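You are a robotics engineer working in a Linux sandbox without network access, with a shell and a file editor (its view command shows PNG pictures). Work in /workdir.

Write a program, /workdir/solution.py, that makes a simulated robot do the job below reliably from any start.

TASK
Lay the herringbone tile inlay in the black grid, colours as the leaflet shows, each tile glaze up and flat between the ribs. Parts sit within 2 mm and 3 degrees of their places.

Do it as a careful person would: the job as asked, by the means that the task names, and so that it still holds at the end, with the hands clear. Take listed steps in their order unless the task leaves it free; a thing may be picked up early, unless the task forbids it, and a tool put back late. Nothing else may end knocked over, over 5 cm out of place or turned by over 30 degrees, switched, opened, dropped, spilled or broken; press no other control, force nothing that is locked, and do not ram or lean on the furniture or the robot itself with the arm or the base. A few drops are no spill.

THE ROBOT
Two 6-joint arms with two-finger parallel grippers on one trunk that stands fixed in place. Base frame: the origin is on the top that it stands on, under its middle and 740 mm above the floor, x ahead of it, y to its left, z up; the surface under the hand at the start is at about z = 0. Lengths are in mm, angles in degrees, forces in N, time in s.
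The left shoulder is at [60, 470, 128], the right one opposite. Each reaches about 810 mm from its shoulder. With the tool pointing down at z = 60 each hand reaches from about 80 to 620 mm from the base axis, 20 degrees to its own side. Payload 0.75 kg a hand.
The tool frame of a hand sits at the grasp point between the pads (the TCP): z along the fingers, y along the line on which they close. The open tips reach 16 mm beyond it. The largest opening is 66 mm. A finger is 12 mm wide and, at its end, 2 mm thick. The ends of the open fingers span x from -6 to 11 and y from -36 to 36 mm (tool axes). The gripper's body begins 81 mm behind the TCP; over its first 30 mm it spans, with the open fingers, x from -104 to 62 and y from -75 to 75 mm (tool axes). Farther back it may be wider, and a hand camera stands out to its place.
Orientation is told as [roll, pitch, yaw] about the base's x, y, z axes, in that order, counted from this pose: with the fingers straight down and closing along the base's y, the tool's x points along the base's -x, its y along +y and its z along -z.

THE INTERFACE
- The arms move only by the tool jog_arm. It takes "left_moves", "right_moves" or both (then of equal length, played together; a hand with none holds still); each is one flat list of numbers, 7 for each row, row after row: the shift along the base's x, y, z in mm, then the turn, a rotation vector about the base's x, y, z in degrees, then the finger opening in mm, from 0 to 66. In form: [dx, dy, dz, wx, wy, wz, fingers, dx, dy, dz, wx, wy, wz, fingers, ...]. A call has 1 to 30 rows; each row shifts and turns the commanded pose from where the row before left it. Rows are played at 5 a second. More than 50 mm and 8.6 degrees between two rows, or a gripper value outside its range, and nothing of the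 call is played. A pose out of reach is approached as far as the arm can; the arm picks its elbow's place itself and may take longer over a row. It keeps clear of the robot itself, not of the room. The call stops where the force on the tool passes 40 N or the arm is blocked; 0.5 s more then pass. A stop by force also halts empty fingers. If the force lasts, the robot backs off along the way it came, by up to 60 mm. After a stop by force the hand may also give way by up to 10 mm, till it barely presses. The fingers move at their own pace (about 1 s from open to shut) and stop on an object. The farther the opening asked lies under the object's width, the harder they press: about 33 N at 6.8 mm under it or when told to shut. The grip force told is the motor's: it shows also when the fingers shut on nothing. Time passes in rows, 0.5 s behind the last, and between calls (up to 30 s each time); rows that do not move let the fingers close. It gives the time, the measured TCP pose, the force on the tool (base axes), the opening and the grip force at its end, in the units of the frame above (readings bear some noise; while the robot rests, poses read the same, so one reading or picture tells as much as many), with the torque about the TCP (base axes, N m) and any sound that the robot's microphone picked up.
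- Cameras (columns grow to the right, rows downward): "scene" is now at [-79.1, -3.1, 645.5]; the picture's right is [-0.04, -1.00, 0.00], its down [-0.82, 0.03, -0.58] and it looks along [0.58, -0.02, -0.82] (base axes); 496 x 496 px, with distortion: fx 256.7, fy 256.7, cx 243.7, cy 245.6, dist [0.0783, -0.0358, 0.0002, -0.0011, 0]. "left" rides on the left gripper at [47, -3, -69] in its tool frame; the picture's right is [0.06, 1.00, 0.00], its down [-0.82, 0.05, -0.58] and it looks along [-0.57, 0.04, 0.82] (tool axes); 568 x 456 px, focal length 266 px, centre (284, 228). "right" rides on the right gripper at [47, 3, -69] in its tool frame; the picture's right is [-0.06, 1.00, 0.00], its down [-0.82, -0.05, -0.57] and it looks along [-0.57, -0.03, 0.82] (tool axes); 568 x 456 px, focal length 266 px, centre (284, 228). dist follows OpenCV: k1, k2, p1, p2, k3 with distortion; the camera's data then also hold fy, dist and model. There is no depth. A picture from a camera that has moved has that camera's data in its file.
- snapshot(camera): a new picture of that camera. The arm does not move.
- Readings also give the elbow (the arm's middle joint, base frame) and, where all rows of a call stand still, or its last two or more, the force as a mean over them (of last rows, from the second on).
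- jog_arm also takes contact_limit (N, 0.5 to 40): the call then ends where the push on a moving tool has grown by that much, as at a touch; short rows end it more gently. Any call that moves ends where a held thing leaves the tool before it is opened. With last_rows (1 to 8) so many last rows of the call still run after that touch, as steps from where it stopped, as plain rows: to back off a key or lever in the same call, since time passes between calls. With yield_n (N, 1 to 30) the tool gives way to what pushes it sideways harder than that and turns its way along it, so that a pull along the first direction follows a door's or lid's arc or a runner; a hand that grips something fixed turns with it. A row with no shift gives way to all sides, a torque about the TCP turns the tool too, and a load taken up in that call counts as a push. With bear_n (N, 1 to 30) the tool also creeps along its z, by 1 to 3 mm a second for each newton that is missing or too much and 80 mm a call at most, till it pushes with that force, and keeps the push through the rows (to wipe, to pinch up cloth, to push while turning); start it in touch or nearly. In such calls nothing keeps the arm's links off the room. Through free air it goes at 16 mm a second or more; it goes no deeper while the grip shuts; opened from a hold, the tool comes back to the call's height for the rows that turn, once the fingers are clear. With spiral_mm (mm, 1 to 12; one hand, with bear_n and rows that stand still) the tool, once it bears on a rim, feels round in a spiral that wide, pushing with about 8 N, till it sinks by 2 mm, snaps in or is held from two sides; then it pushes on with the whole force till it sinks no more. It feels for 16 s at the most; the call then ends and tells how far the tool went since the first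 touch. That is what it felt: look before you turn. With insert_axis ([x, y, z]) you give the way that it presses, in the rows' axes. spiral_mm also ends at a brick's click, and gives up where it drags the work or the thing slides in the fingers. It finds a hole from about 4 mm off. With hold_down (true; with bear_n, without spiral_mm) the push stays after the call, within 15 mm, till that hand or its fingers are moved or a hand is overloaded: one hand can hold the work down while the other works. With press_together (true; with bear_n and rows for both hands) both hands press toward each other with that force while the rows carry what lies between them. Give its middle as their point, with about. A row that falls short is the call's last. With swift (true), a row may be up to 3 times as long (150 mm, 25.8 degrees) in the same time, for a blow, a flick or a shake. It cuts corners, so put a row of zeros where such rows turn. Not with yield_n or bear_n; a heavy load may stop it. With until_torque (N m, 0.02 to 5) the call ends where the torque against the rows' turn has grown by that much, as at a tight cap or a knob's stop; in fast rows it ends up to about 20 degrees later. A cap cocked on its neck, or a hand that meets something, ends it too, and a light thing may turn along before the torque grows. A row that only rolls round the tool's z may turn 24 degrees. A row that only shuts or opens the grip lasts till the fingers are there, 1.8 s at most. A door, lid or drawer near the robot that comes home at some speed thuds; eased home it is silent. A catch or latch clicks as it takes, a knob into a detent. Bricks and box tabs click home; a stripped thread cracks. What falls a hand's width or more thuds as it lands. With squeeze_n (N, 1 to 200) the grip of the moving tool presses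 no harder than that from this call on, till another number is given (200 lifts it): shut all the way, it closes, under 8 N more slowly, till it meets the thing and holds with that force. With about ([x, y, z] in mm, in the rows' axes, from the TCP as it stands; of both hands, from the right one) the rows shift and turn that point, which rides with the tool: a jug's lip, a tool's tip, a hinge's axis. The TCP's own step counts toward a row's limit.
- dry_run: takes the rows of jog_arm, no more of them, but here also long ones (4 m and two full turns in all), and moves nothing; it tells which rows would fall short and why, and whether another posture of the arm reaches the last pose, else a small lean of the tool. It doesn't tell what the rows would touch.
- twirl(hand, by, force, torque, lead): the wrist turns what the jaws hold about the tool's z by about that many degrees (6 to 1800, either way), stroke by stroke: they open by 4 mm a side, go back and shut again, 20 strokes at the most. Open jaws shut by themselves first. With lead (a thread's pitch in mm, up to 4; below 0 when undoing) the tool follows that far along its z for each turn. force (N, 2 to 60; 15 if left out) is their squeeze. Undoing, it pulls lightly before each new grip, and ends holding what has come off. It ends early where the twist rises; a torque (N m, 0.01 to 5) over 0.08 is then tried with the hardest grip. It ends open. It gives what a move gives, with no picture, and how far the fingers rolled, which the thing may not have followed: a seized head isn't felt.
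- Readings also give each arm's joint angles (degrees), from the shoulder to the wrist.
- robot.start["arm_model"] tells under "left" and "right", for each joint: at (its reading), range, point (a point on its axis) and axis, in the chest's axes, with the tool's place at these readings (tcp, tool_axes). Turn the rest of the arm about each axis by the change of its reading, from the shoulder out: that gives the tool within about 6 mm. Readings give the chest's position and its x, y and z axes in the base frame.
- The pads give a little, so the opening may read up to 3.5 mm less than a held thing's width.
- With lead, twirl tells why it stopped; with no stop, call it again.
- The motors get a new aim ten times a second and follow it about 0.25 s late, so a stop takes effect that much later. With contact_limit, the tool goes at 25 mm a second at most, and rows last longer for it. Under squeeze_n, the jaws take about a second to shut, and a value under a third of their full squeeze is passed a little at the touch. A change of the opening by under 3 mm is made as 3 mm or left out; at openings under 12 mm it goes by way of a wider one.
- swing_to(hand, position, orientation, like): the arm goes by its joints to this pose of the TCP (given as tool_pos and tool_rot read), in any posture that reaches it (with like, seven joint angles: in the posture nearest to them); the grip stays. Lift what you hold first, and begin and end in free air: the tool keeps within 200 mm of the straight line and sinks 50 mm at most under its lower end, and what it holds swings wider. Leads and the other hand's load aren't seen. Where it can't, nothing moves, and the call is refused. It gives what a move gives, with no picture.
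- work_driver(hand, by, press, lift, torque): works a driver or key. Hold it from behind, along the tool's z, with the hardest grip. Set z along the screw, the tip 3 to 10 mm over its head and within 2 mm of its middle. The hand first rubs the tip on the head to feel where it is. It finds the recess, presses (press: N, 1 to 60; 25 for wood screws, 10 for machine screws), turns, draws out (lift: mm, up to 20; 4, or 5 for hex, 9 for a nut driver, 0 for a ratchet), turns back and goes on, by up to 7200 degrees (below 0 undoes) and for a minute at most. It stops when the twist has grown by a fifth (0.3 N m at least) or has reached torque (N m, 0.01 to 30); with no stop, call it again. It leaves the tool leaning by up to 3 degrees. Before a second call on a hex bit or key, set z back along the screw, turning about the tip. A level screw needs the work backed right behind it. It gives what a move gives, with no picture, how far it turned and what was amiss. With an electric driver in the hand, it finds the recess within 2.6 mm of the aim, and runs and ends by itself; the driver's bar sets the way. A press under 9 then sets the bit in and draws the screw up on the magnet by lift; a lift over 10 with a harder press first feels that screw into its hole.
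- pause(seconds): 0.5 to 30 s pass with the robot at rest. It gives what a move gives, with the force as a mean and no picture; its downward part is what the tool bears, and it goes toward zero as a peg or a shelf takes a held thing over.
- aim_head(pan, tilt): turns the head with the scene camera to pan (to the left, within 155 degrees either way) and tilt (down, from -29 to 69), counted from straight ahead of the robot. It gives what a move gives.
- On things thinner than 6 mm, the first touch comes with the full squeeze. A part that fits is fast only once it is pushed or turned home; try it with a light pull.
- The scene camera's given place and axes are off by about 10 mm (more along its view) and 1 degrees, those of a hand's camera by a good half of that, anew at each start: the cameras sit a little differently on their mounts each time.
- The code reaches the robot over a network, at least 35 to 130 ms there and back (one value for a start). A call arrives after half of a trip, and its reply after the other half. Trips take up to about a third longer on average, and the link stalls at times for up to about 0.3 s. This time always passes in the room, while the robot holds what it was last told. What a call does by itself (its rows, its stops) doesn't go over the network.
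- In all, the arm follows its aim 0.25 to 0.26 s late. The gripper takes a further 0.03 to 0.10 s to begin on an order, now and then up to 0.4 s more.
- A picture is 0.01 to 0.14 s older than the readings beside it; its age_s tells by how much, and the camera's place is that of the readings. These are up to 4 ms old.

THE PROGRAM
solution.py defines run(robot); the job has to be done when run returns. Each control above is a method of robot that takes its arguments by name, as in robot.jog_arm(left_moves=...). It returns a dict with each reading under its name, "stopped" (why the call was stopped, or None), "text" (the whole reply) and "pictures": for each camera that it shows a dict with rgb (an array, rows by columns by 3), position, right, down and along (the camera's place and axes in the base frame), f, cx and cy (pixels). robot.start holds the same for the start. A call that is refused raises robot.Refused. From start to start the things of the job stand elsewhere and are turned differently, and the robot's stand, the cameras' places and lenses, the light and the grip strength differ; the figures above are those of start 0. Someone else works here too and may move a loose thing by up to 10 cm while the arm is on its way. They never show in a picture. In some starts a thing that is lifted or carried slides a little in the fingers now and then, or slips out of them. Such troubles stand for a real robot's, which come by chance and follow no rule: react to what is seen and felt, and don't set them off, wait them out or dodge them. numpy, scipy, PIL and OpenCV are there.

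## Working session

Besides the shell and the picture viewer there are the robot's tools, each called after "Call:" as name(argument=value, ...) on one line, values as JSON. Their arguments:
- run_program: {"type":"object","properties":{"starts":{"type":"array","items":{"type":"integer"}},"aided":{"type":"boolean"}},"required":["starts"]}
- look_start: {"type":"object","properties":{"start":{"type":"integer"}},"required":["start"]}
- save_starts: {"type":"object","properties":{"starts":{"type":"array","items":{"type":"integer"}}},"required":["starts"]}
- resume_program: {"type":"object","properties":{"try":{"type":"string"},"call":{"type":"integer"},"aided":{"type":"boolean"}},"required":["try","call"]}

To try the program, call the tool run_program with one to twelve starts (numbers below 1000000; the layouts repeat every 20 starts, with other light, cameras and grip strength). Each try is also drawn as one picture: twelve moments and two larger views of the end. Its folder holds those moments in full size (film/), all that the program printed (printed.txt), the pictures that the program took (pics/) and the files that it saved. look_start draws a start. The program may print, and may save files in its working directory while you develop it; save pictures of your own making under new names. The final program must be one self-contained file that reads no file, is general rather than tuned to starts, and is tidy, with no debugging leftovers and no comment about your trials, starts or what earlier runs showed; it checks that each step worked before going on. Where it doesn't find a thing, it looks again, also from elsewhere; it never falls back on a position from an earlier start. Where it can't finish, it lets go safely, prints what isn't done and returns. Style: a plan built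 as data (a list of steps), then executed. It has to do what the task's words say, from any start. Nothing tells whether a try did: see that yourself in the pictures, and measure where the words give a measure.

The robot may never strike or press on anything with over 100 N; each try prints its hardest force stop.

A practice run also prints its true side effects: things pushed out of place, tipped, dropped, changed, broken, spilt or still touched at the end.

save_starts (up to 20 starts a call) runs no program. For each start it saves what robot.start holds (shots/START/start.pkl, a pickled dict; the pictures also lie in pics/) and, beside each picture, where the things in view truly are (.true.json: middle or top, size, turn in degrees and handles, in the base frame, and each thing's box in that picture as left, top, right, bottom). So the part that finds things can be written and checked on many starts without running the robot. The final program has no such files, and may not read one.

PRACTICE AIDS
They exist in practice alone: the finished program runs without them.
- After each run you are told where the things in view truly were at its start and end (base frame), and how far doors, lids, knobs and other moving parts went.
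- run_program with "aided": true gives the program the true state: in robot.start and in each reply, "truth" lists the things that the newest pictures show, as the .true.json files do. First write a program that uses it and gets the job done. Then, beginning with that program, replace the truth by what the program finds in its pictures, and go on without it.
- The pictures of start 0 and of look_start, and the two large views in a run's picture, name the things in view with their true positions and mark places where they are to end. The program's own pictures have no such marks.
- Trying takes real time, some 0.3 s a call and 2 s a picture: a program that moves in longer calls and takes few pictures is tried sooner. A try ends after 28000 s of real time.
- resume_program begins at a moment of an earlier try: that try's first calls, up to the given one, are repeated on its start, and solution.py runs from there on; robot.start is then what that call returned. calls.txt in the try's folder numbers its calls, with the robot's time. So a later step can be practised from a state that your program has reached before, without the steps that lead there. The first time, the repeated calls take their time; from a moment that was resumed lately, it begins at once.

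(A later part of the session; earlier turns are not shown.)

```bash
cd /workdir && cat src/00_head.py src/10_geom.py src/20_edges.py src/30_models.py
```

```text
"""Lay a herringbone tile inlay into its setting grid, in the colours that the leaflet shows.

The head's camera finds the grid and the loose tiles and reads the leaflet. A plan, a list of steps,
is then built and executed. The hands' cameras guide and check each step by fitting edge models of
the grid and the tiles. After any trouble the bench is surveyed and the rest is planned anew.

Poses are 4 x 4 matrices. Unless named otherwise they are in the grid's frame, whose origin is on
the table under the grid's middle, with x toward its far side (TOP) and z up. A tile's own origin
is the middle of its glazed face, with x along its length. Lengths are in mm, angles in radians.
"""

from dataclasses import dataclass, replace
from itertools import product
from typing import Callable, NamedTuple

import cv2
import numpy as np
from numpy.linalg import norm
from scipy import ndimage
from scipy.optimize import linear_sum_assignment
from scipy.spatial.transform import Rotation

DEG = np.pi / 180
UP = np.array([0.0, 0.0, 1.0])
POINTING_DOWN = np.diag([-1.0, 1.0, -1.0])
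CORNERS = np.array([[1, 1], [1, -1], [-1, -1], [-1, 1]])

# The kit. Each letter is a pocket of the grid; the alphabet gives the leaflet's laying order.
CELLS = ("ABCFF",
         "DBEEI",
         "DGGHI",
         "JJKHL")
PITCH, WIDTH, THICKNESS, GLAZE = 52.0, 48.5, 11.0, 7.6
BOARD_Z, FLOOR_Z, RIM_Z, RIM = 12.0, 17.0, 22.0, 13.8
FIELD = np.array([len(CELLS), len(CELLS[0])]) * PITCH / 2
RIB_SECTION = [(side * y, z) for side in (1, -1) for y, z in ((1.1, FLOOR_Z), (1.1, 19.5), (0.4, 21.2))]
LEAFLET_FOOT, LEAFLET_SLOPE = 170.0, 54 * DEG   # it leans back from behind the board

# For each glaze its hue in degrees, and the saturations at which it begins to show and is plain.
GLAZES = {"red": (10, 0.2, 0.5), "yellow": (53, 0.35, 0.62), "green": (160, 0.05, 0.3), "blue": (212, 0.22, 0.48)}
COLOURS = (*GLAZES, "white")

# A hand in the tool's frame; for a finger, y is counted outward from its pad.
FINGER_END = np.array([(8.6, 0, 16), (-1.7, 0, 16)])
FINGER_EDGES = (((7.6, 0, 16), (-0.7, 0, 16), (0, 1, 0)),
                ((-2.3, 0.13, 14.4), (-16.24, 4.03, -24), (0, 1, 0)),
                ((8.3, 2.28, 15), (14.17, 14.92, -14), (-1, 0, 0)))
FINGER_OUTLINE = (*FINGER_END, (-30.7, 8, -64), (-20, 60, -64), (20, 60, -50), (18, 23.2, -33), (8.3, 2.28, 15))
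HAND_BODY = np.array(list(product((-104, 62), (-75, 75), (-81, -111))))

# An arm: its resting place from the shoulder, and by how many degrees each joint of the stretched
# arm lags when it moves backward and forward.
REST = np.array([190.0, 0.0, 110.0])
JOINT_LEADS = ((-0.18, -2.6, -0.9, -0.15, -0.18, -0.1),
               (0.2, -0.5, -0.1, 0.15, 0.3, 0.2))
JOINT_SCATTER = 0.08 * DEG

# Handling.
OPEN, SHUT, LOOSE = 57.0, 38.0, 52.0    # finger openings: round a tile, on it, just off it
GRIP_DEPTH = 5.0                        # of the middle of the fingers' ends under a tile's face
JOINT_DEPTH = 2.0                       # how deep the fingers fit between two laid tiles
LOOK_HEIGHT = 40.0                      # over a grip, for looking and carrying
SAFE_Z = 70.0                           # of the tool, with its fingers clear of all tiles
LEANS = {-29: 2, -22: 0, -16: 0.5, 0: 14, 20: 22, 32: 28}   # degrees: cost; below 0 the camera looks straight down
ROUGH = (2.0, 2.0, 3.0, 2.0, 2.0, 1.5)  # slack in mm and degrees: on the way, at a grip, at a release
LEVEL = (2.0, 2.0, 0.9, 1.5, 1.5, 2.0)
EXACT = (0.55, 0.55, 1.5, 2.0, 2.0, 0.7)
MOST_TROUBLES = 10                      # over one pocket


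# ---------------------------------------------------------------- geometry

def turn(vector):
    """Rotation matrix of a rotation vector."""
    return cv2.Rodrigues(np.asarray(vector, float))[0]


def turn_of(matrix):
    """Rotation vector of a rotation matrix or a pose."""
    return Rotation.from_matrix(matrix[:3, :3]).as_rotvec()


def pose(place=(0, 0, 0), axes=np.eye(3)):
    result = np.eye(4)
    result[:3, :3], result[:3, 3] = axes, place
    return result


def flat_pose(x, y, z, yaw):
    return pose((x, y, z), turn((0, 0, yaw)))


def inverse(frame):
    return pose(-frame[:3, :3].T @ frame[:3, 3], frame[:3, :3].T)


def apply(frame, points):
    return np.asarray(points) @ frame[:3, :3].T + frame[:3, 3]


def raised(frame, height):
    return pose((0, 0, height)) @ frame


def yaw_of(frame):
    return np.arctan2(frame[1, 0], frame[0, 0])


def wrap(angle):
    return (angle + np.pi) % (2 * np.pi) - np.pi


def ramp(value, low, high):
    return np.clip((value - low) / (high - low), 0, 1)


def difference(goal, frame):
    """The shift and the turn that lead from a pose to a goal."""
    return np.r_[(goal - frame)[:3, 3], turn_of(goal @ inverse(frame))]


def sizes(shift, degrees):
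    return np.r_[np.broadcast_to(shift, 3), np.broadcast_to(degrees, 3) * DEG]


def spread(shift, degrees, pivot=(0, 0, 0)):
    """Small motions (columns: shift, turn) that span the uncertainty of a pose."""
    motions = np.eye(6)
    motions[:3, 3:] = np.cross(pivot, np.eye(3)).T
    return motions * sizes(shift, degrees)


def damped_step(gain, miss, usual):
    """The least-squares step that undoes a miss, kept near its usual size."""
    return np.linalg.solve(gain.T @ gain + np.eye(gain.shape[1]) / usual ** 2, gain.T @ miss)


def lattice(half, step):
    """Points at z = 0 that fill a rectangle round the origin."""
    x, y = (np.arange(-(size // step), size // step + 1) * step for size in half)
    return np.stack(np.broadcast_arrays(x[:, None], y, 0.0), -1)


class Box(NamedTuple):
    pose: np.ndarray
    half: np.ndarray

    def distance(self, points):
        """How far points lie outside; below zero for those inside."""
        return (abs(apply(inverse(self.pose), points)) - self.half).max(-1)

    def hides(self, points, eye):
        origin = apply(inverse(self.pose), eye)
        rays = apply(inverse(self.pose), points) - origin + 1e-9
        one, other = (-self.half - origin) / rays, (self.half - origin) / rays
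        enter, leave = np.minimum(one, other).max(1), np.maximum(one, other).min(1)
        return (enter < leave) & (enter < 1) & (leave > 0)


# ---------------------------------------------------------------- fitting edge models to pictures

class Edges(NamedTuple):
    """Points on straight edges; the named material lies to the side that `inward` points to."""
    point: np.ndarray
    along: np.ndarray
    inward: np.ndarray
    material: np.ndarray

    def only(self, keep):
        return Edges(*(part[keep] for part in self))


def joined(parts):
    return Edges(*map(np.concatenate, zip(*parts)))


def line_edges(start, end, inward, material, step=3.0):
    way = np.subtract(end, start)
    count = max(2, round(norm(way) / step))
    points = start + np.outer((np.arange(count) + 0.5) / count, way)
    return Edges(points, np.tile(way / norm(way), (count, 1)),
                 np.tile(inward, (count, 1)).astype(float), np.full(count, material, "U8"))


def bar_edges(start, end, section, eye, material):
    """The two outlines of a level bar with a convex (sideways, height) section, seen from eye."""
    along = np.subtract(end, start) / norm(np.subtract(end, start))
    corners = np.asarray(section) @ [np.cross(UP, along), UP]
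    rays = start + corners - eye
    ahead = rays.mean(0)
    across = np.cross(along, ahead) / norm(np.cross(along, ahead))
    bearing = np.arctan2(rays @ across, rays @ np.cross(across, along))
    return [line_edges(start + corners[i], end + corners[i], sign * across, material)
            for i, sign in ((bearing.argmin(), 1), (bearing.argmax(), -1))]


def moved_edges(frame, edges):
    axes = frame[:3, :3].T
    return Edges(apply(frame, edges.point), edges.along @ axes, edges.inward @ axes, edges.material)


def likeness(rgb, material):
    """From 0 to 1, how much colours look like a glaze or like the black grid."""
    red, green, blue = np.moveaxis(np.log(rgb + 8.0), -1, 0)
    chroma = red - (green + blue) / 2 + 0.866j * (green - blue)
    hue, faint, plain = GLAZES.get(material, GLAZES["yellow"])
    chroma = chroma * np.exp(-1j * hue * DEG)
    if material in GLAZES:
        return ramp(chroma.real - 0.8 * abs(chroma.imag), faint, plain) * ramp(rgb.max(-1), 40, 80)
    unlike_wood = ramp(chroma.real, 0.14, 0.04)
    return unlike_wood * (ramp(rgb.mean(-1), 110, 165) if material == "white" else ramp(rgb.max(-1), 135, 100))


def contrast(rgb, material):
    """From 0 to 1, how clearly each row of colours passes on to a material at each of its places."""
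    def rise(measure):
        outside = np.maximum(measure[:, :-7], measure[:, 2:-5])
        return np.tanh(np.maximum(np.maximum(measure[:, 5:-2], measure[:, 7:]) - outside - 0.1, 0))

    log = np.log(rgb + 8.0)
    if material in GLAZES:
        return np.maximum(rise(2 * likeness(rgb, material)), 0.6 * rise(log.max(-1) / 0.5))
    if material == "white":
        return rise(log.min(-1) / 0.4) * (0.4 + 0.6 * likeness(rgb[:, 7:], material))
    if material == "rim":
        return rise((log[..., 2] - 1.5 * log[..., 0]) / 0.3)
    return rise(log.mean(-1) / {"rib": 0.45, "wall": 0.4, "finger": -0.5}[material])


class Fit(NamedTuple):
    pose: np.ndarray    # of the model in the camera's frame
    share: float        # of the visible edge points that were found
    weakest: float      # the same share, of the points that fix the worst supported motion
    count: int          # edge points found

    @property
    def good(self):
        return self.count >= 15 and self.share > 0.6 and self.weakest > 0.25


class View:
    """A picture without distortion, to which edge models are fitted."""

    def __init__(self, rgb, focal, centre):
        self.rgb = cv2.GaussianBlur(rgb.astype(np.float32), (0, 0), 0.7)
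        self.focal, self.centre = focal, np.array(centre, float)
        self.free = np.zeros(rgb.shape[:2], np.uint8)
        self.free[4:-4, 4:-4] = 1

    def project(self, points):
        return points[..., :2] / np.maximum(points[..., 2:], 1.0) * self.focal + self.centre

    def colours(self, pixels):
        return cv2.remap(self.rgb, pixels.astype(np.float32), None, cv2.INTER_LINEAR,
                         borderMode=cv2.BORDER_REPLICATE)

    def shows(self, points):
        pixels = np.clip(self.project(points), 0, np.array(self.free.shape[::-1]) - 1).astype(int)
        return (points[..., 2] > 20) & (self.free[pixels[..., 1], pixels[..., 0]] > 0)

    def search(self, frame, edges, reach):
        """Edge strength and place across each model point, and how the point follows a motion."""
        seen = moved_edges(frame, edges)
        pixels = self.project(seen.point)
        along = self.project(seen.point + 0.1 * seen.along) - pixels
        along /= norm(along, axis=1, keepdims=True) + 1e-12
        across = along[:, ::-1] * [1, -1]
        across *= np.sign(np.sum(across * (self.project(seen.point + 0.1 * seen.inward) - pixels), 1))[:, None]
        steps = np.arange(-reach - 3.5, reach + 4)
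        line = pixels[:, None] + steps[:, None] * across[:, None]
        rgb = np.mean([self.colours(line + k * along[:, None]) for k in (-3, -1.5, 0, 1.5, 3)], 0)
        strength = np.zeros((len(rgb), 2 * reach + 1))
        for material in np.unique(edges.material):
            strength[edges.material == material] = contrast(rgb[edges.material == material], material)
        slope = norm(np.diff(rgb[:, 2:-2], axis=1), axis=2) + 1e-6
        before, here, after = slope[:, :-2], slope[:, 1:-1], slope[:, 2:]
        strength *= (here >= before) * (here > after) * here / ndimage.maximum_filter1d(here, 5)
        place = np.arange(-reach, reach + 1) + np.clip((after - before) / (4 * here - 2 * before - 2 * after + 1e-6), -1, 1)
        gain = np.c_[across * self.focal, -np.sum(across * (pixels - self.centre), 1)] / seen.point[:, 2:]
        gain = gain @ frame[:3, :3]
        return strength, place, np.c_[gain, np.cross(edges.point, gain)]

    def fit(self, model, guess, motions, distance):
        """Pose of model(eye) -> Edges, which is about this far away and within a few motions of guess."""
        def frame_at(amounts):
            motion = motions @ amounts
            return guess @ pose(motion[:3], turn(motion[3:]))

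        amounts, unit = np.zeros(motions.shape[1]), np.eye(motions.shape[1])
        reach = int(6 + 3 * abs(motions[:3, :3]).max() * self.focal / distance)
        for width in (reach, max(reach // 2, 8), 4, 3):
            frame = frame_at(amounts)
            edges = model(inverse(frame)[:3, 3])
            edges = edges.only(self.shows(apply(frame, edges.point)))
            if len(edges.point) < 8:
                return Fit(guess, 0.0, 0.0, 0)
            strength, place, gain = self.search(frame, edges, width)
            gain = gain @ motions
            if width > 4:
                amounts = amounts + anneal(strength, gain, amounts)
                continue
            step, rows = np.zeros_like(amounts), np.arange(len(gain))
            for scale in (2.0, 1.5, 1.0, 0.8, 0.8):
                miss = place - (gain @ step)[:, None]
                weights = strength / (1 + (miss / scale) ** 2) ** 2
                best = weights.argmax(1)
                weighted = 0.3 * gain.T * weights[rows, best]
                step = np.linalg.solve(weighted @ gain + unit, weighted @ place[rows, best] - amounts)
            amounts = amounts + step
            found = (abs(miss[rows, best]) < 1.5) & (strength[rows, best] > 0.2)
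            self.last = (frame, edges, place[rows, best], found, strength[rows, best], miss[rows, best])  #DEV
        DEV_fit(self)  #DEV
        support = np.linalg.solve(gain.T @ gain + 30 * unit, gain[found].T @ gain[found] + 30 * unit)
        return Fit(frame_at(amounts), found.mean(), np.linalg.eigvals(support).real.min(), found.sum())


def anneal(strength, gain, amounts):
    """The motion that lays most model points on edges, by a random search from coarse to fine."""
    random = np.random.default_rng(0)
    count, reach = len(gain), strength.shape[1] // 2
    rows = np.arange(count) * (2 * reach + 3)
    best = np.zeros((1, len(amounts)))
    widths = np.geomspace(reach / 4, 1.2, 7)
    for stride, width in zip(np.r_[reach, widths[1:]], widths):
        bell = -0.5 * (np.arange(-reach, reach + 1) / width) ** 2
        table = np.exp(ndimage.grey_dilation(np.log(strength + 1e-4), structure=bell[None], mode="nearest"))
        table = np.pad(table, ((0, 0), (1, 1))).ravel()
        shape = np.linalg.inv(3 * gain.T @ gain / (count * stride ** 2) + np.eye(len(amounts)))
        tries = best[random.integers(len(best), size=1200)]
        tries = np.r_[best, tries + random.standard_normal(tries.shape) @ np.linalg.cholesky(shape).T]
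        columns = np.clip(tries @ gain.T + reach + 1.5, 0, 2 * reach + 2).astype(int)
        score = table[rows + columns].mean(1) - 0.004 * np.sum((amounts + tries) ** 2, 1)
        best = tries[np.argsort(-score)[:40]]
    return best[0]


# ---------------------------------------------------------------- the things and their edges

class Trouble(Exception):
    """A step did not go as it should."""


class Moved(Trouble):
    """A tile was found, but not as the plan has it."""


@dataclass(eq=False)
class Tile:
    """A tile where it lies, or a pocket as the tile that belongs in it."""
    colour: str
    cells: int
    pose: np.ndarray

    def __str__(self):
        return f"{'square' if self.cells == 1 else 'long'} {self.colour} tile"

    @property
    def half(self):
        return np.array([WIDTH + (self.cells - 1) * PITCH, WIDTH]) / 2

    @property
    def face(self):
        return apply(self.pose, lattice(self.half - 5, 6))

    def fits(self, pocket):
        return (self.colour, self.cells) == (pocket.colour, pocket.cells)

    def turnings(self):
        """The poses that are all the same to this tile."""
        return [self.pose @ flat_pose(0, 0, 0, angle * DEG) for angle in range(0, 360, 90 * self.cells)]

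    def box(self, margin=0.0, above=0.0):
        return Box(self.pose @ pose((0, 0, -THICKNESS / 2)), np.r_[self.half + margin, THICKNESS / 2 + above])

    def covers(self, other):
        return self.box(5, 100).distance(other.face).min() < 0

    def edges(self, eye, others, depth=GLAZE):
        """Outline of the rounded glaze down to a depth, in the tile's frame, less what others hide."""
        depth = 0.5 if self.colour == "white" else depth
        parts = []
        for axis, (length, side) in zip(np.eye(3), (self.half, self.half[::-1])):
            profile = (side - 0.5, 0), (side, -0.5), (side, min(0.5 - depth, -0.5)), (side - 0.5, -depth)
            section = [(sign * y, z) for sign in (1, -1) for y, z in profile]
            parts += bar_edges(axis * (2 - length), axis * (length - 2), section, eye, self.colour)
        edges = joined(parts)
        for other in others:
            if other is not self:
                edges = edges.only(~other.box(1.2).hides(apply(self.pose, edges.point), apply(self.pose, eye)))
        return edges


def cell_middle(row, column):
    return FIELD - (np.array([row, column]) + 0.5) * PITCH


def all_cells():
    return product(range(len(CELLS)), range(len(CELLS[0])))


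def make_pockets():
    pockets = []
    for name in sorted(set("".join(CELLS))):
        middles = np.array([cell_middle(row, column) for row, column in all_cells() if CELLS[row][column] == name])
        yaw = 90 * DEG * (np.ptp(middles[:, 1]) > 0)
        pockets.append(Tile("", len(middles), flat_pose(*middles.mean(0), FLOOR_Z + THICKNESS, yaw)))
    return pockets


def grid_edges(eye, laid=(), loose=()):
    """Ribs, frame and laid tiles as seen from eye, less what tiles hide."""
    parts = []
    for (row, column), (down, right) in product(all_cells(), ((0, 1), (1, 0))):
        if (row + down, column + right) in all_cells() and CELLS[row][column] != CELLS[row + down][column + right]:
            middle = np.r_[cell_middle(row + down / 2, column + right / 2), 0]
            end = np.array([right, down, 0]) * (PITCH / 2 - 4)
            parts += bar_edges(middle - end, middle + end, RIB_SECTION, eye, "rib")
    for axis, sign in product((0, 1), (1, -1)):
        out, along = sign * np.eye(3)[axis], np.eye(3)[1 - axis]
        for beyond, inward, material in ((0.2, out, "wall"), (RIM, -out, "rim")):
            middle, end = out * (FIELD[axis] + beyond), along * (FIELD[1 - axis] + beyond - 2)
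            from_within = (middle - eye) @ out > 0
            middle[2] = RIM_Z if from_within else BOARD_Z
            if from_within or material == "rim":
                parts.append(line_edges(middle - end, middle + end, inward, material))
    edges = joined(parts)
    for tile in (*laid, *loose):
        edges = edges.only(~tile.box(1.2).hides(edges.point, eye))
    faces = [moved_edges(tile.pose, tile.edges(apply(inverse(tile.pose), eye), loose, 0.5)) for tile in laid]
    edges = joined([edges, *faces])
    return edges.only(norm(edges.point - eye, axis=1) < 2.5 * (eye[2] - FLOOR_Z))


def on_finger(points, gap, side):
    return (np.array(points) + (0, gap / 2, 0)) * (1, side, 1)


def finger_edges(gap):
    return joined([line_edges(*on_finger((start, end), gap, side), np.multiply(inward, (1, side, 1)), "finger", 1.5)
                   for side in (1, -1) for start, end, inward in FINGER_EDGES])


def into_leaflet(tool):
    """How far along x the hand's body would reach into the leaflet."""
    x, _, z = apply(tool, HAND_BODY).T
    return np.max(x - z / np.tan(LEAFLET_SLOPE)) - LEAFLET_FOOT


def camera_pose(picture):
    axes = np.array([picture["right"], picture["down"], picture["along"]]).T
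    return pose(picture["position"], Rotation.from_matrix(axes).as_matrix())


def view_of(picture):
    rgb, focal, (cx, cy) = picture["rgb"], picture["f"], (picture["cx"] - 0.5, picture["cy"] - 0.5)
    if "dist" in picture:
        lens, ideal = (np.array([[focal, 0, cx], [0, fy, cy], [0, 0, 1]]) for fy in (picture["fy"], focal))
        rgb = cv2.undistort(rgb, lens, np.array(picture["dist"]), None, ideal)
    return View(rgb, focal, (cx, cy))
```

```bash
cd /workdir && cat src/40_arm.py src/50_survey.py
```

```text
# ---------------------------------------------------------------- the arms

class Chain:
    """Kinematics of an arm in the base frame; with all joints at zero it points straight up."""

    AXES = np.array([(0, 0, -1), (0, 1, 0), (0, 1, 0), (0, 0, -1), (0, 1, 0), (0, 0, -1)])

    def __init__(self, start, side):
        model, chest = start["arm_model"][side], np.array(start["chest position"])
        used = [i for i, axis in enumerate(model["axis"]) if any(axis)]
        _, self.shoulder, elbow, _, wrist, _ = np.array(model["point"])[used] + chest
        tool = pose(model["tcp"] + chest, np.transpose(model["tool_axes"]))
        self.upper, self.fore, self.hand = norm(np.diff([self.shoulder, elbow, wrist, tool[:3, 3]], axis=0), axis=1)
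        self.span = self.upper + self.fore
        zeros = self.posture(tool) - np.radians(model["at"])[used]
        self.limits = np.radians(model["range"])[used].T + zeros

    def forward(self, joints):
        """The tool's pose, and its shift and turn for each joint."""
        frame, points, axes = pose(self.shoulder), [], []
        for axis, angle, link in zip(self.AXES, joints, (0, self.upper, self.fore, 0, self.hand, 0)):
            points.append(frame[:3, 3])
            axes.append(frame[:3, :3] @ axis)
            frame = frame @ pose(axes=turn(axis * angle)) @ pose(UP * link)
        return frame, np.c_[np.cross(axes, frame[:3, 3] - points), axes].T

    def stretch(self, tool):
        """From the shoulder to the wrist."""
        return tool[:3, 3] - self.hand * tool[:3, 2] - self.shoulder

    def posture(self, tool):
        """Joint angles for a pose, with the elbow up and the wrist unflipped."""
        x, y, z = self.stretch(tool)
        bend = (x * x + y * y + z * z - self.upper ** 2 - self.fore ** 2) / (2 * self.upper * self.fore)
        waist, elbow = -np.arctan2(y, x), np.arccos(np.clip(bend, -1, 1))
        shoulder = np.arctan2(np.hypot(x, y), z) - np.angle(self.upper + self.fore * np.exp(1j * elbow))
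        rest = turn((0, -shoulder - elbow, 0)) @ turn((0, 0, waist)) @ tool[:3, :3]
        return np.array([waist, shoulder, elbow, -np.arctan2(rest[1, 2], rest[0, 2]),
                         np.arccos(np.clip(rest[2, 2], -1, 1)), -np.arctan2(rest[2, 1], -rest[2, 0])])

    def leeway(self, joints):
        """The least angle that is left to any joint."""
        return min(np.min(joints - self.limits[0]), np.min(self.limits[1] - joints))


class Arm:
    """An arm with its hand camera.

    The joints rest short of their aim by their friction, so each is aimed beyond its goal by a
    lead, which is learnt for either direction from where the joint comes to rest. What the camera
    sees of the grid tells how far the tool truly lies from its reading.
    """

    def __init__(self, robot, side):
        self.robot, self.side = robot, side
        self.chain = Chain(robot.start, side)
        self.home = pose(self.chain.shoulder + REST, POINTING_DOWN)
        self.grid = np.eye(4)       # the grid's pose in the base frame
        self.offset = np.eye(4)     # shift of the true tool from its reading, and turn about it
        self.hold = np.eye(4)       # a held tile's pose in the tool's frame
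        self.leads = np.radians(JOINT_LEADS)
        self.note(robot.start)
        self.aim, self.opening = self.reading, OPEN
        self.mount = inverse(self.reading) @ camera_pose(robot.start["pictures"][side])

    def note(self, reply):
        angles = Rotation.from_euler("xyz", reply[f"{self.side}_tool_rot"], degrees=True)
        self.reading = pose(reply[f"{self.side}_tool_pos"], angles.as_matrix() @ POINTING_DOWN)
        self.joints = self.chain.posture(self.reading)
        self.gap = reply[f"{self.side}_finger_gap"]

    @property
    def tool(self):
        return self.as_true(self.reading)

    @property
    def camera(self):
        return self.tool @ self.mount

    @property
    def grips(self):
        return self.opening == SHUT and abs(self.gap - WIDTH + 1) < 3

    def as_true(self, reading):
        read = inverse(self.grid) @ reading
        return pose(read[:3, 3] + self.offset[:3, 3], self.offset[:3, :3] @ read[:3, :3])

    def as_read(self, tool):
        return self.grid @ pose(tool[:3, 3] - self.offset[:3, 3], self.offset[:3, :3].T @ tool[:3, :3])

    def correct(self, camera):
        """Take note that the camera truly has this pose now."""
        tool, read = camera @ inverse(self.mount), inverse(self.grid) @ self.reading
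        self.offset = pose((tool - read)[:3, 3], tool[:3, :3] @ read[:3, :3].T)

    def swing_home(self):
        """Swing out of the head's view; this also makes the commanded pose a known one."""
        reply = self.robot.swing_to(hand=self.side, position=self.home[:3, 3].tolist(), orientation=[0, 0, 0])
        self.note(reply)
        self.aim = self.reading if reply["stopped"] else self.home

    def go_home(self):
        if norm((self.home - self.reading)[:3, 3]) > 30:
            self.move(self.as_true(self.home))

    def overlook(self, point):
        """Go to where the camera looks from the shoulder's side over the surroundings of a point."""
        way = (apply(self.grid, point) - self.chain.shoulder)[:2]
        place = self.chain.shoulder[:2] + way / norm(way) * np.clip(norm(way) - 150, 220, 500)
        self.move(self.as_true(flat_pose(*place, 170, np.arctan2(way[1], way[0])) @ pose(axes=POINTING_DOWN)))

    def play(self, aims):
        for first in range(0, len(aims), 30):
            rows, last = [], self.aim
            for aim in aims[first:first + 30]:
                rows += [*(difference(aim, last) / sizes(1, 1)).tolist(), self.opening]
                last = aim
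            reply = self.robot.jog_arm(**{f"{self.side}_moves": rows})
            self.note(reply)
            self.aim = self.reading if reply["stopped"] else last
            DEV_call(self, reply)  #DEV
            if reply["stopped"]:
                raise Trouble(reply["stopped"])

    def set_fingers(self, opening):
        self.opening = opening
        self.play([self.aim] * 4)

    def aim_for(self, joints, way):
        """The pose to command so that the joints come here going this way (1, -1), or stay (0)."""
        lead = self.leads.mean(0) + way * (self.leads[1] - self.leads[0]) / 2
        lead[1] *= norm(self.chain.stretch(self.chain.forward(joints)[0])[:2]) / self.chain.span
        return self.chain.forward(joints + lead)[0]

    def follow(self, path, learn=True):
        """Go through a list of joint angles."""
        ways = np.clip(np.diff([self.joints, *path], axis=0) / (0.02 * DEG), -1, 1)
        take_up = [self.aim_for(self.joints, 0.8 * ways[0])] if len(path) > 1 else []
        self.play(take_up + [self.aim_for(joints, way) for joints, way in zip(path, ways)])
        DEV_step(self, path, ways[-1], path[-1] - self.joints)  #DEV
        short = np.clip(path[-1] - self.joints, -0.6 * DEG, 0.6 * DEG) * learn
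        self.leads += short * (0.2 + 0.08 * np.outer((-1, 1), ways[-1]))
        self.leads += 0.05 * (np.radians(JOINT_LEADS) - self.leads)

    def move(self, tool, pace=25.0, learn=True):
        """Go to a pose by about `pace` mm a row, turning about the vertical the way that the wrist can.

        The way is straight but for where the leaflet or the arm's reach bends it.
        """
        start, goal = self.reading, self.as_read(tool)
        last = self.chain.posture(goal)
        if norm(self.chain.stretch(goal)) > self.chain.span - 4 or self.chain.leeway(last) < 2 * DEG:
            raise Trouble(f"the {self.side} arm does not reach {tool[:3, 3].round()}")
        reach = max(self.chain.span - 30, norm(self.chain.stretch(start)), norm(self.chain.stretch(goal)))
        yaw = (last - self.joints) @ (-1, 0, 0, 0, 0, 1)
        yaw += wrap(yaw_of(goal) - yaw_of(start) - yaw)
        tilt = turn_of(flat_pose(0, 0, 0, -yaw) @ goal @ inverse(start))
        count = int(1.3 * max(norm((goal - start)[:3, 3]) / pace, np.hypot(yaw, norm(tilt)) / (6 * DEG))) + 2
        path = []
        for time in np.arange(1, count) / count:
            part = 0.4 * time + 0.6 * time ** 2 * (3 - 2 * time)
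            way = pose((start + part * (goal - start))[:3, 3], turn(UP * part * yaw) @ turn(part * tilt) @ start[:3, :3])
            way[:3, 3] -= self.grid[:3, 0] * max(0, into_leaflet(self.as_true(way)))
            wrist = self.chain.stretch(way)
            way[:2, 3] -= wrist[:2] * max(0, 1 - reach / norm(wrist))
            path.append(self.chain.posture(way))
        self.follow(path + [last], learn)

    def miss(self, tool, slack):
        """The way to a pose, in parts of the slack (mm and degrees)."""
        return difference(self.as_read(tool), self.reading) / sizes(slack[:3], slack[3:])

    def settle(self, tool, slack, tries=6):
        """Creep to within the slack of a pose. Joints scatter, so only those move that are worth it."""
        for _ in range(tries):
            miss = self.miss(tool, slack)
            if norm(miss) < 1:
                break
            gain = self.chain.forward(self.joints)[1] / sizes(slack[:3], slack[3:])[:, None]
            steps = [damped_step(gain * moving, miss, 2 * DEG) for moving in product((1, 0), repeat=6) if any(moving)]
            scatter = (norm(gain, axis=0) * JOINT_SCATTER) ** 2
            step = min(steps, key=lambda step: norm(miss - gain @ step) ** 2 + scatter @ (step != 0))
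            self.follow([self.joints + step / max(1, abs(step).max() / (2 * DEG))])
        DEV_say(f"settle {_} {norm(self.miss(tool, slack)):.2f} ext {norm(self.chain.stretch(self.reading)):.0f} {slack[0]} {slack[2]}")  #DEV

    def snapshot(self):
        picture = self.robot.snapshot(camera=self.side)["pictures"][self.side]
        return DEV_view(view_of(picture), picture, self)  #DEV
        return view_of(picture)

    def look(self):
        """A view from the hand's camera, with the fingers masked out."""
        view = self.snapshot()
        fingers = np.zeros_like(view.free)
        for side in (1, -1):
            outline = apply(inverse(self.mount), on_finger(FINGER_OUTLINE, self.gap, side))
            cv2.fillPoly(fingers, [view.project(outline).astype(np.int32)], 1)
        view.free[cv2.dilate(fingers, np.ones((11, 11))) > 0] = 0
        return view

    def calibrate(self, view):
        """Find the camera's true seat on the hand from the fingers' outlines; tells whether it did."""
        seat = self.mount[:3, 3]
        fit = view.fit(lambda eye: finger_edges(self.gap), inverse(self.mount), spread(5, 0.5, seat), norm(seat))
        if fit.share > 0.8:
            self.mount = inverse(fit.pose)
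        return fit.share > 0.8

    def locate(self, view, laid, loose, shift, degrees):
        """Correct the tool's pose by the grid in view; tells whether the grid was recognised."""
        DEV_job(view, 'locate', self, None, laid, loose, shift, degrees)  #DEV
        fit = view.fit(lambda eye: grid_edges(eye, laid, loose), inverse(self.camera),
                       spread(shift, degrees, self.tool[:3, 3]), self.camera[2, 3] - FLOOR_Z)
        if fit.good:
            self.correct(inverse(fit.pose))
        DEV_say(f"locate {'' if fit.good else 'BAD '}{fit.share:.2f} {fit.weakest:.2f} n{fit.count} offset {DEV_p(self.offset)}")  #DEV
        return fit.good

    def find(self, view, tile, others, shift, degrees):
        """Correct a tile's pose by the view; tells whether the tile was recognised."""
        DEV_job(view, 'find', self, tile, others, [], shift, degrees)  #DEV
        guess = inverse(self.camera) @ tile.pose
        fit = view.fit(lambda eye: tile.edges(eye, others), guess, spread(shift, degrees), norm(guess[:3, 3]))
        face = replace(tile, pose=fit.pose).face
        rgb = view.colours(view.project(face))[view.shows(face)]
        found = fit.good and len(rgb) > 0 and np.maximum(likeness(rgb, tile.colour), ramp(rgb.max(1), 170, 230)).mean() > 0.4
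        DEV_say(f"find {'' if found else 'BAD '}{tile} {fit.share:.2f} {fit.weakest:.2f} n{fit.count} d {DEV_p(inverse(tile.pose) @ self.camera @ fit.pose)}")  #DEV
        if found:
            tile.pose = self.camera @ fit.pose
        return found


# ---------------------------------------------------------------- getting to know the bench

class Map:
    """What a view shows of the plane through a pose, laid out flat."""

    def __init__(self, view, camera, frame, half, step):
        self.frame, self.step = frame, step
        self.points = apply(frame, lattice(half, step))
        seen = apply(inverse(camera), self.points)
        self.rgb, self.open = view.colours(view.project(seen)), view.shows(seen)

    def leave_out(self, tile):
        self.open &= tile.box(2, 100).distance(self.points) > 0

    def share(self, material, *windows):
        """For each window, how much of it the material fills with the window round each point."""
        weight = np.where(self.open, likeness(self.rgb, material), 0.25).astype(np.float32)
        return [cv2.filter2D(weight, -1, window / window.sum()) for window in windows]

    def rectangle(self, material, half):
        """Score (up to 1) and pose of the rectangle with most of a material in it and least around."""
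        turns = [flat_pose(0, 0, 0, angle * DEG) for angle in range(-90, 90, 5)]
        points = lattice([norm(half) + 15] * 2, self.step)
        outside = [Box(frame, np.r_[half, 100]).distance(points) for frame in turns]
        scores = np.subtract(self.share(material, *(ramp(far, self.step / 2, -self.step / 2) for far in outside)),
                             self.share(material, *(abs(far - 8) < 5 for far in outside)))
        which, row, column = np.unravel_index(scores.argmax(), scores.shape)
        return scores.max(), pose(self.points[row, column], self.frame[:3, :3]) @ turns[which]


class Bench:
    """All that is known of the job."""

    def __init__(self, robot):
        self.robot = robot
        self.arms = [Arm(robot, side) for side in ("left", "right")]
        self.pockets = make_pockets()
        self.laid, self.loose = {}, []      # tiles by their pockets, and the other tiles
        self.head = np.eye(4)               # takes the head camera's told pose to its true one
        self.failed = []                    # poses of the tool at which a step went wrong
        self.troubles = 0                   # since the last tile was laid
        self.prepared = self.surveyed = False

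    @property
    def empty(self):
        return [pocket for pocket in self.pockets if pocket not in self.laid]

    def look(self):
        """A view from the head and its camera's pose; after repeated trouble it is turned a little."""
        for arm in self.arms:
            arm.go_home()
        if self.troubles > self.prepared:
            self.robot.aim_head(pan=(0, 12, -12)[self.troubles % 3], tilt=(45, 55)[self.troubles % 2])
        picture = self.robot.snapshot(camera="scene")["pictures"]["scene"]
        return DEV_view(view_of(picture), picture, None), self.head @ camera_pose(picture)  #DEV
        return view_of(picture), self.head @ camera_pose(picture)


def require(condition, otherwise):
    if not condition:
        raise Trouble(otherwise)


def ready_arm(bench, arm):
    seated = not bench.troubles and arm.calibrate(view_of(bench.robot.start["pictures"][arm.side]))
    arm.swing_home()
    require(seated or arm.calibrate(arm.snapshot()), f"the {arm.side} camera does not show the fingers")


def find_grid(bench):
    """Find the black rectangle, and by its edges the head camera's true pose."""
    bench.head = np.eye(4)
    view, camera = bench.look()
    score, middle = Map(view, camera, pose((380, 0, RIM_Z)), (300, 450), 5).rectangle("grid", FIELD + RIM)
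    guess = inverse(camera) @ raised(middle, -RIM_Z)
    along_view = np.r_[0.02 * inverse(guess)[:3, 3], 0, 0, 0]
    fit = view.fit(grid_edges, guess, np.c_[spread(4, (1, 1, 3)), along_view], norm(guess[:3, 3]))
    DEV_say(f"grid {score:.2f} {fit.share:.2f} {fit.weakest:.2f} {DEV_p(camera @ fit.pose)}")  #DEV
    require(score > 0.55 and fit.share > 0.4, "the grid is not to be seen")
    grid = camera @ fit.pose
    bench.head = inverse(grid)
    for arm in bench.arms:
        arm.grid, arm.offset = flat_pose(*grid[:2, 3], 0, yaw_of(grid)), np.eye(4)


def read_leaflet(bench):
    """Find the leaflet's picture of the inlay from above, and take each pocket's colour from it."""
    sheet = pose((LEAFLET_FOOT, 0, 0), turn((0, -LEAFLET_SLOPE, 0))) @ pose((160, 0, 0))
    sheet = Map(*bench.look(), sheet, (180, 330), 2.5)
    readings = []
    for scale in np.arange(0.32, 0.5, 0.02):
        points = lattice((FIELD + RIM) * scale, sheet.step) / scale
        windows = [pocket.box(-10, 100).distance(points) < 0 for pocket in bench.pockets]
        shares = np.array([sheet.share(colour, *windows) for colour in COLOURS])
        paper, = sheet.share("white", (abs(points[..., :2]) > FIELD).any(-1))
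        scores = shares.max(0).mean(0) - paper
        row, column = np.unravel_index(scores.argmax(), scores.shape)
        readings.append((scores.max(), shares[:, :, row, column]))
    _, shares = max(readings, key=lambda reading: reading[0])
    second, first = np.sort(shares, 0)[-2:]
    DEV_say(f"leaflet {np.array([r[0] for r in readings])} {np.min(first - second):.2f} {''.join(COLOURS[i][0] for i in shares.argmax(0))}")  #DEV
    require(np.min(first - second) > 0.15, "the leaflet cannot be read")
    for pocket, colour in zip(bench.pockets, shares.argmax(0)):
        pocket.colour = COLOURS[colour]


def align_arm(bench, arm):
    """Learn where the hand truly is over the grid."""
    arm.overlook(np.zeros(3))
    view = arm.look()
    found = arm.locate(view, [], [], 20, 2) and arm.locate(view, [], [], 4, 1)
    arm.go_home()
    require(found, f"the {arm.side} camera does not show the grid")


def collect_tiles(bench, view, camera):
    """Add to the loose tiles those that this view shows and that empty pockets still lack."""
    area = Map(view, camera, pose((-60, 0, BOARD_Z + THICKNESS - 2)), (LEAFLET_FOOT + 70, 540), 3)
    area.open &= area.points[..., 0] < LEAFLET_FOOT
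    for tile in (*bench.laid.values(), *bench.loose):
        area.leave_out(tile)
    for pocket in sorted(bench.empty, key=lambda pocket: pocket.colour == "white"):
        if sum(tile.fits(pocket) for tile in bench.loose) < sum(other.fits(pocket) for other in bench.empty):
            score, place = area.rectangle(pocket.colour, pocket.half)
            DEV_say(f"seen {pocket} {score:.2f} {DEV_p(place)}")  #DEV
            if score > (0.45 if bench.troubles < 2 else 0.25):
                bench.loose.append(replace(pocket, pose=raised(place, 2)))
                area.leave_out(bench.loose[-1])


def survey(bench):
    """Check the laid tiles and find the loose ones; the hands look for any that the head misses."""
    view, camera = bench.look()
    for pocket in list(bench.laid):
        rgb = view.colours(view.project(apply(inverse(camera), pocket.face)))
        if likeness(rgb, "grid").mean() > 0.5 > likeness(rgb, pocket.colour).mean():
            del bench.laid[pocket]
    bench.loose = []
    collect_tiles(bench, view, camera)
    for side, (arm, sign) in product((280, 60), zip(bench.arms, (1, -1))):
        if len(bench.loose) < len(bench.empty):
            arm.overlook((0, sign * side, 0))
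            collect_tiles(bench, arm.look(), arm.camera)
            arm.go_home()
    for tile in bench.loose:
        if any(tile.covers(pocket) for pocket in bench.pockets):
            tile.pose = raised(tile.pose, THICKNESS)
    bench.surveyed = True
```

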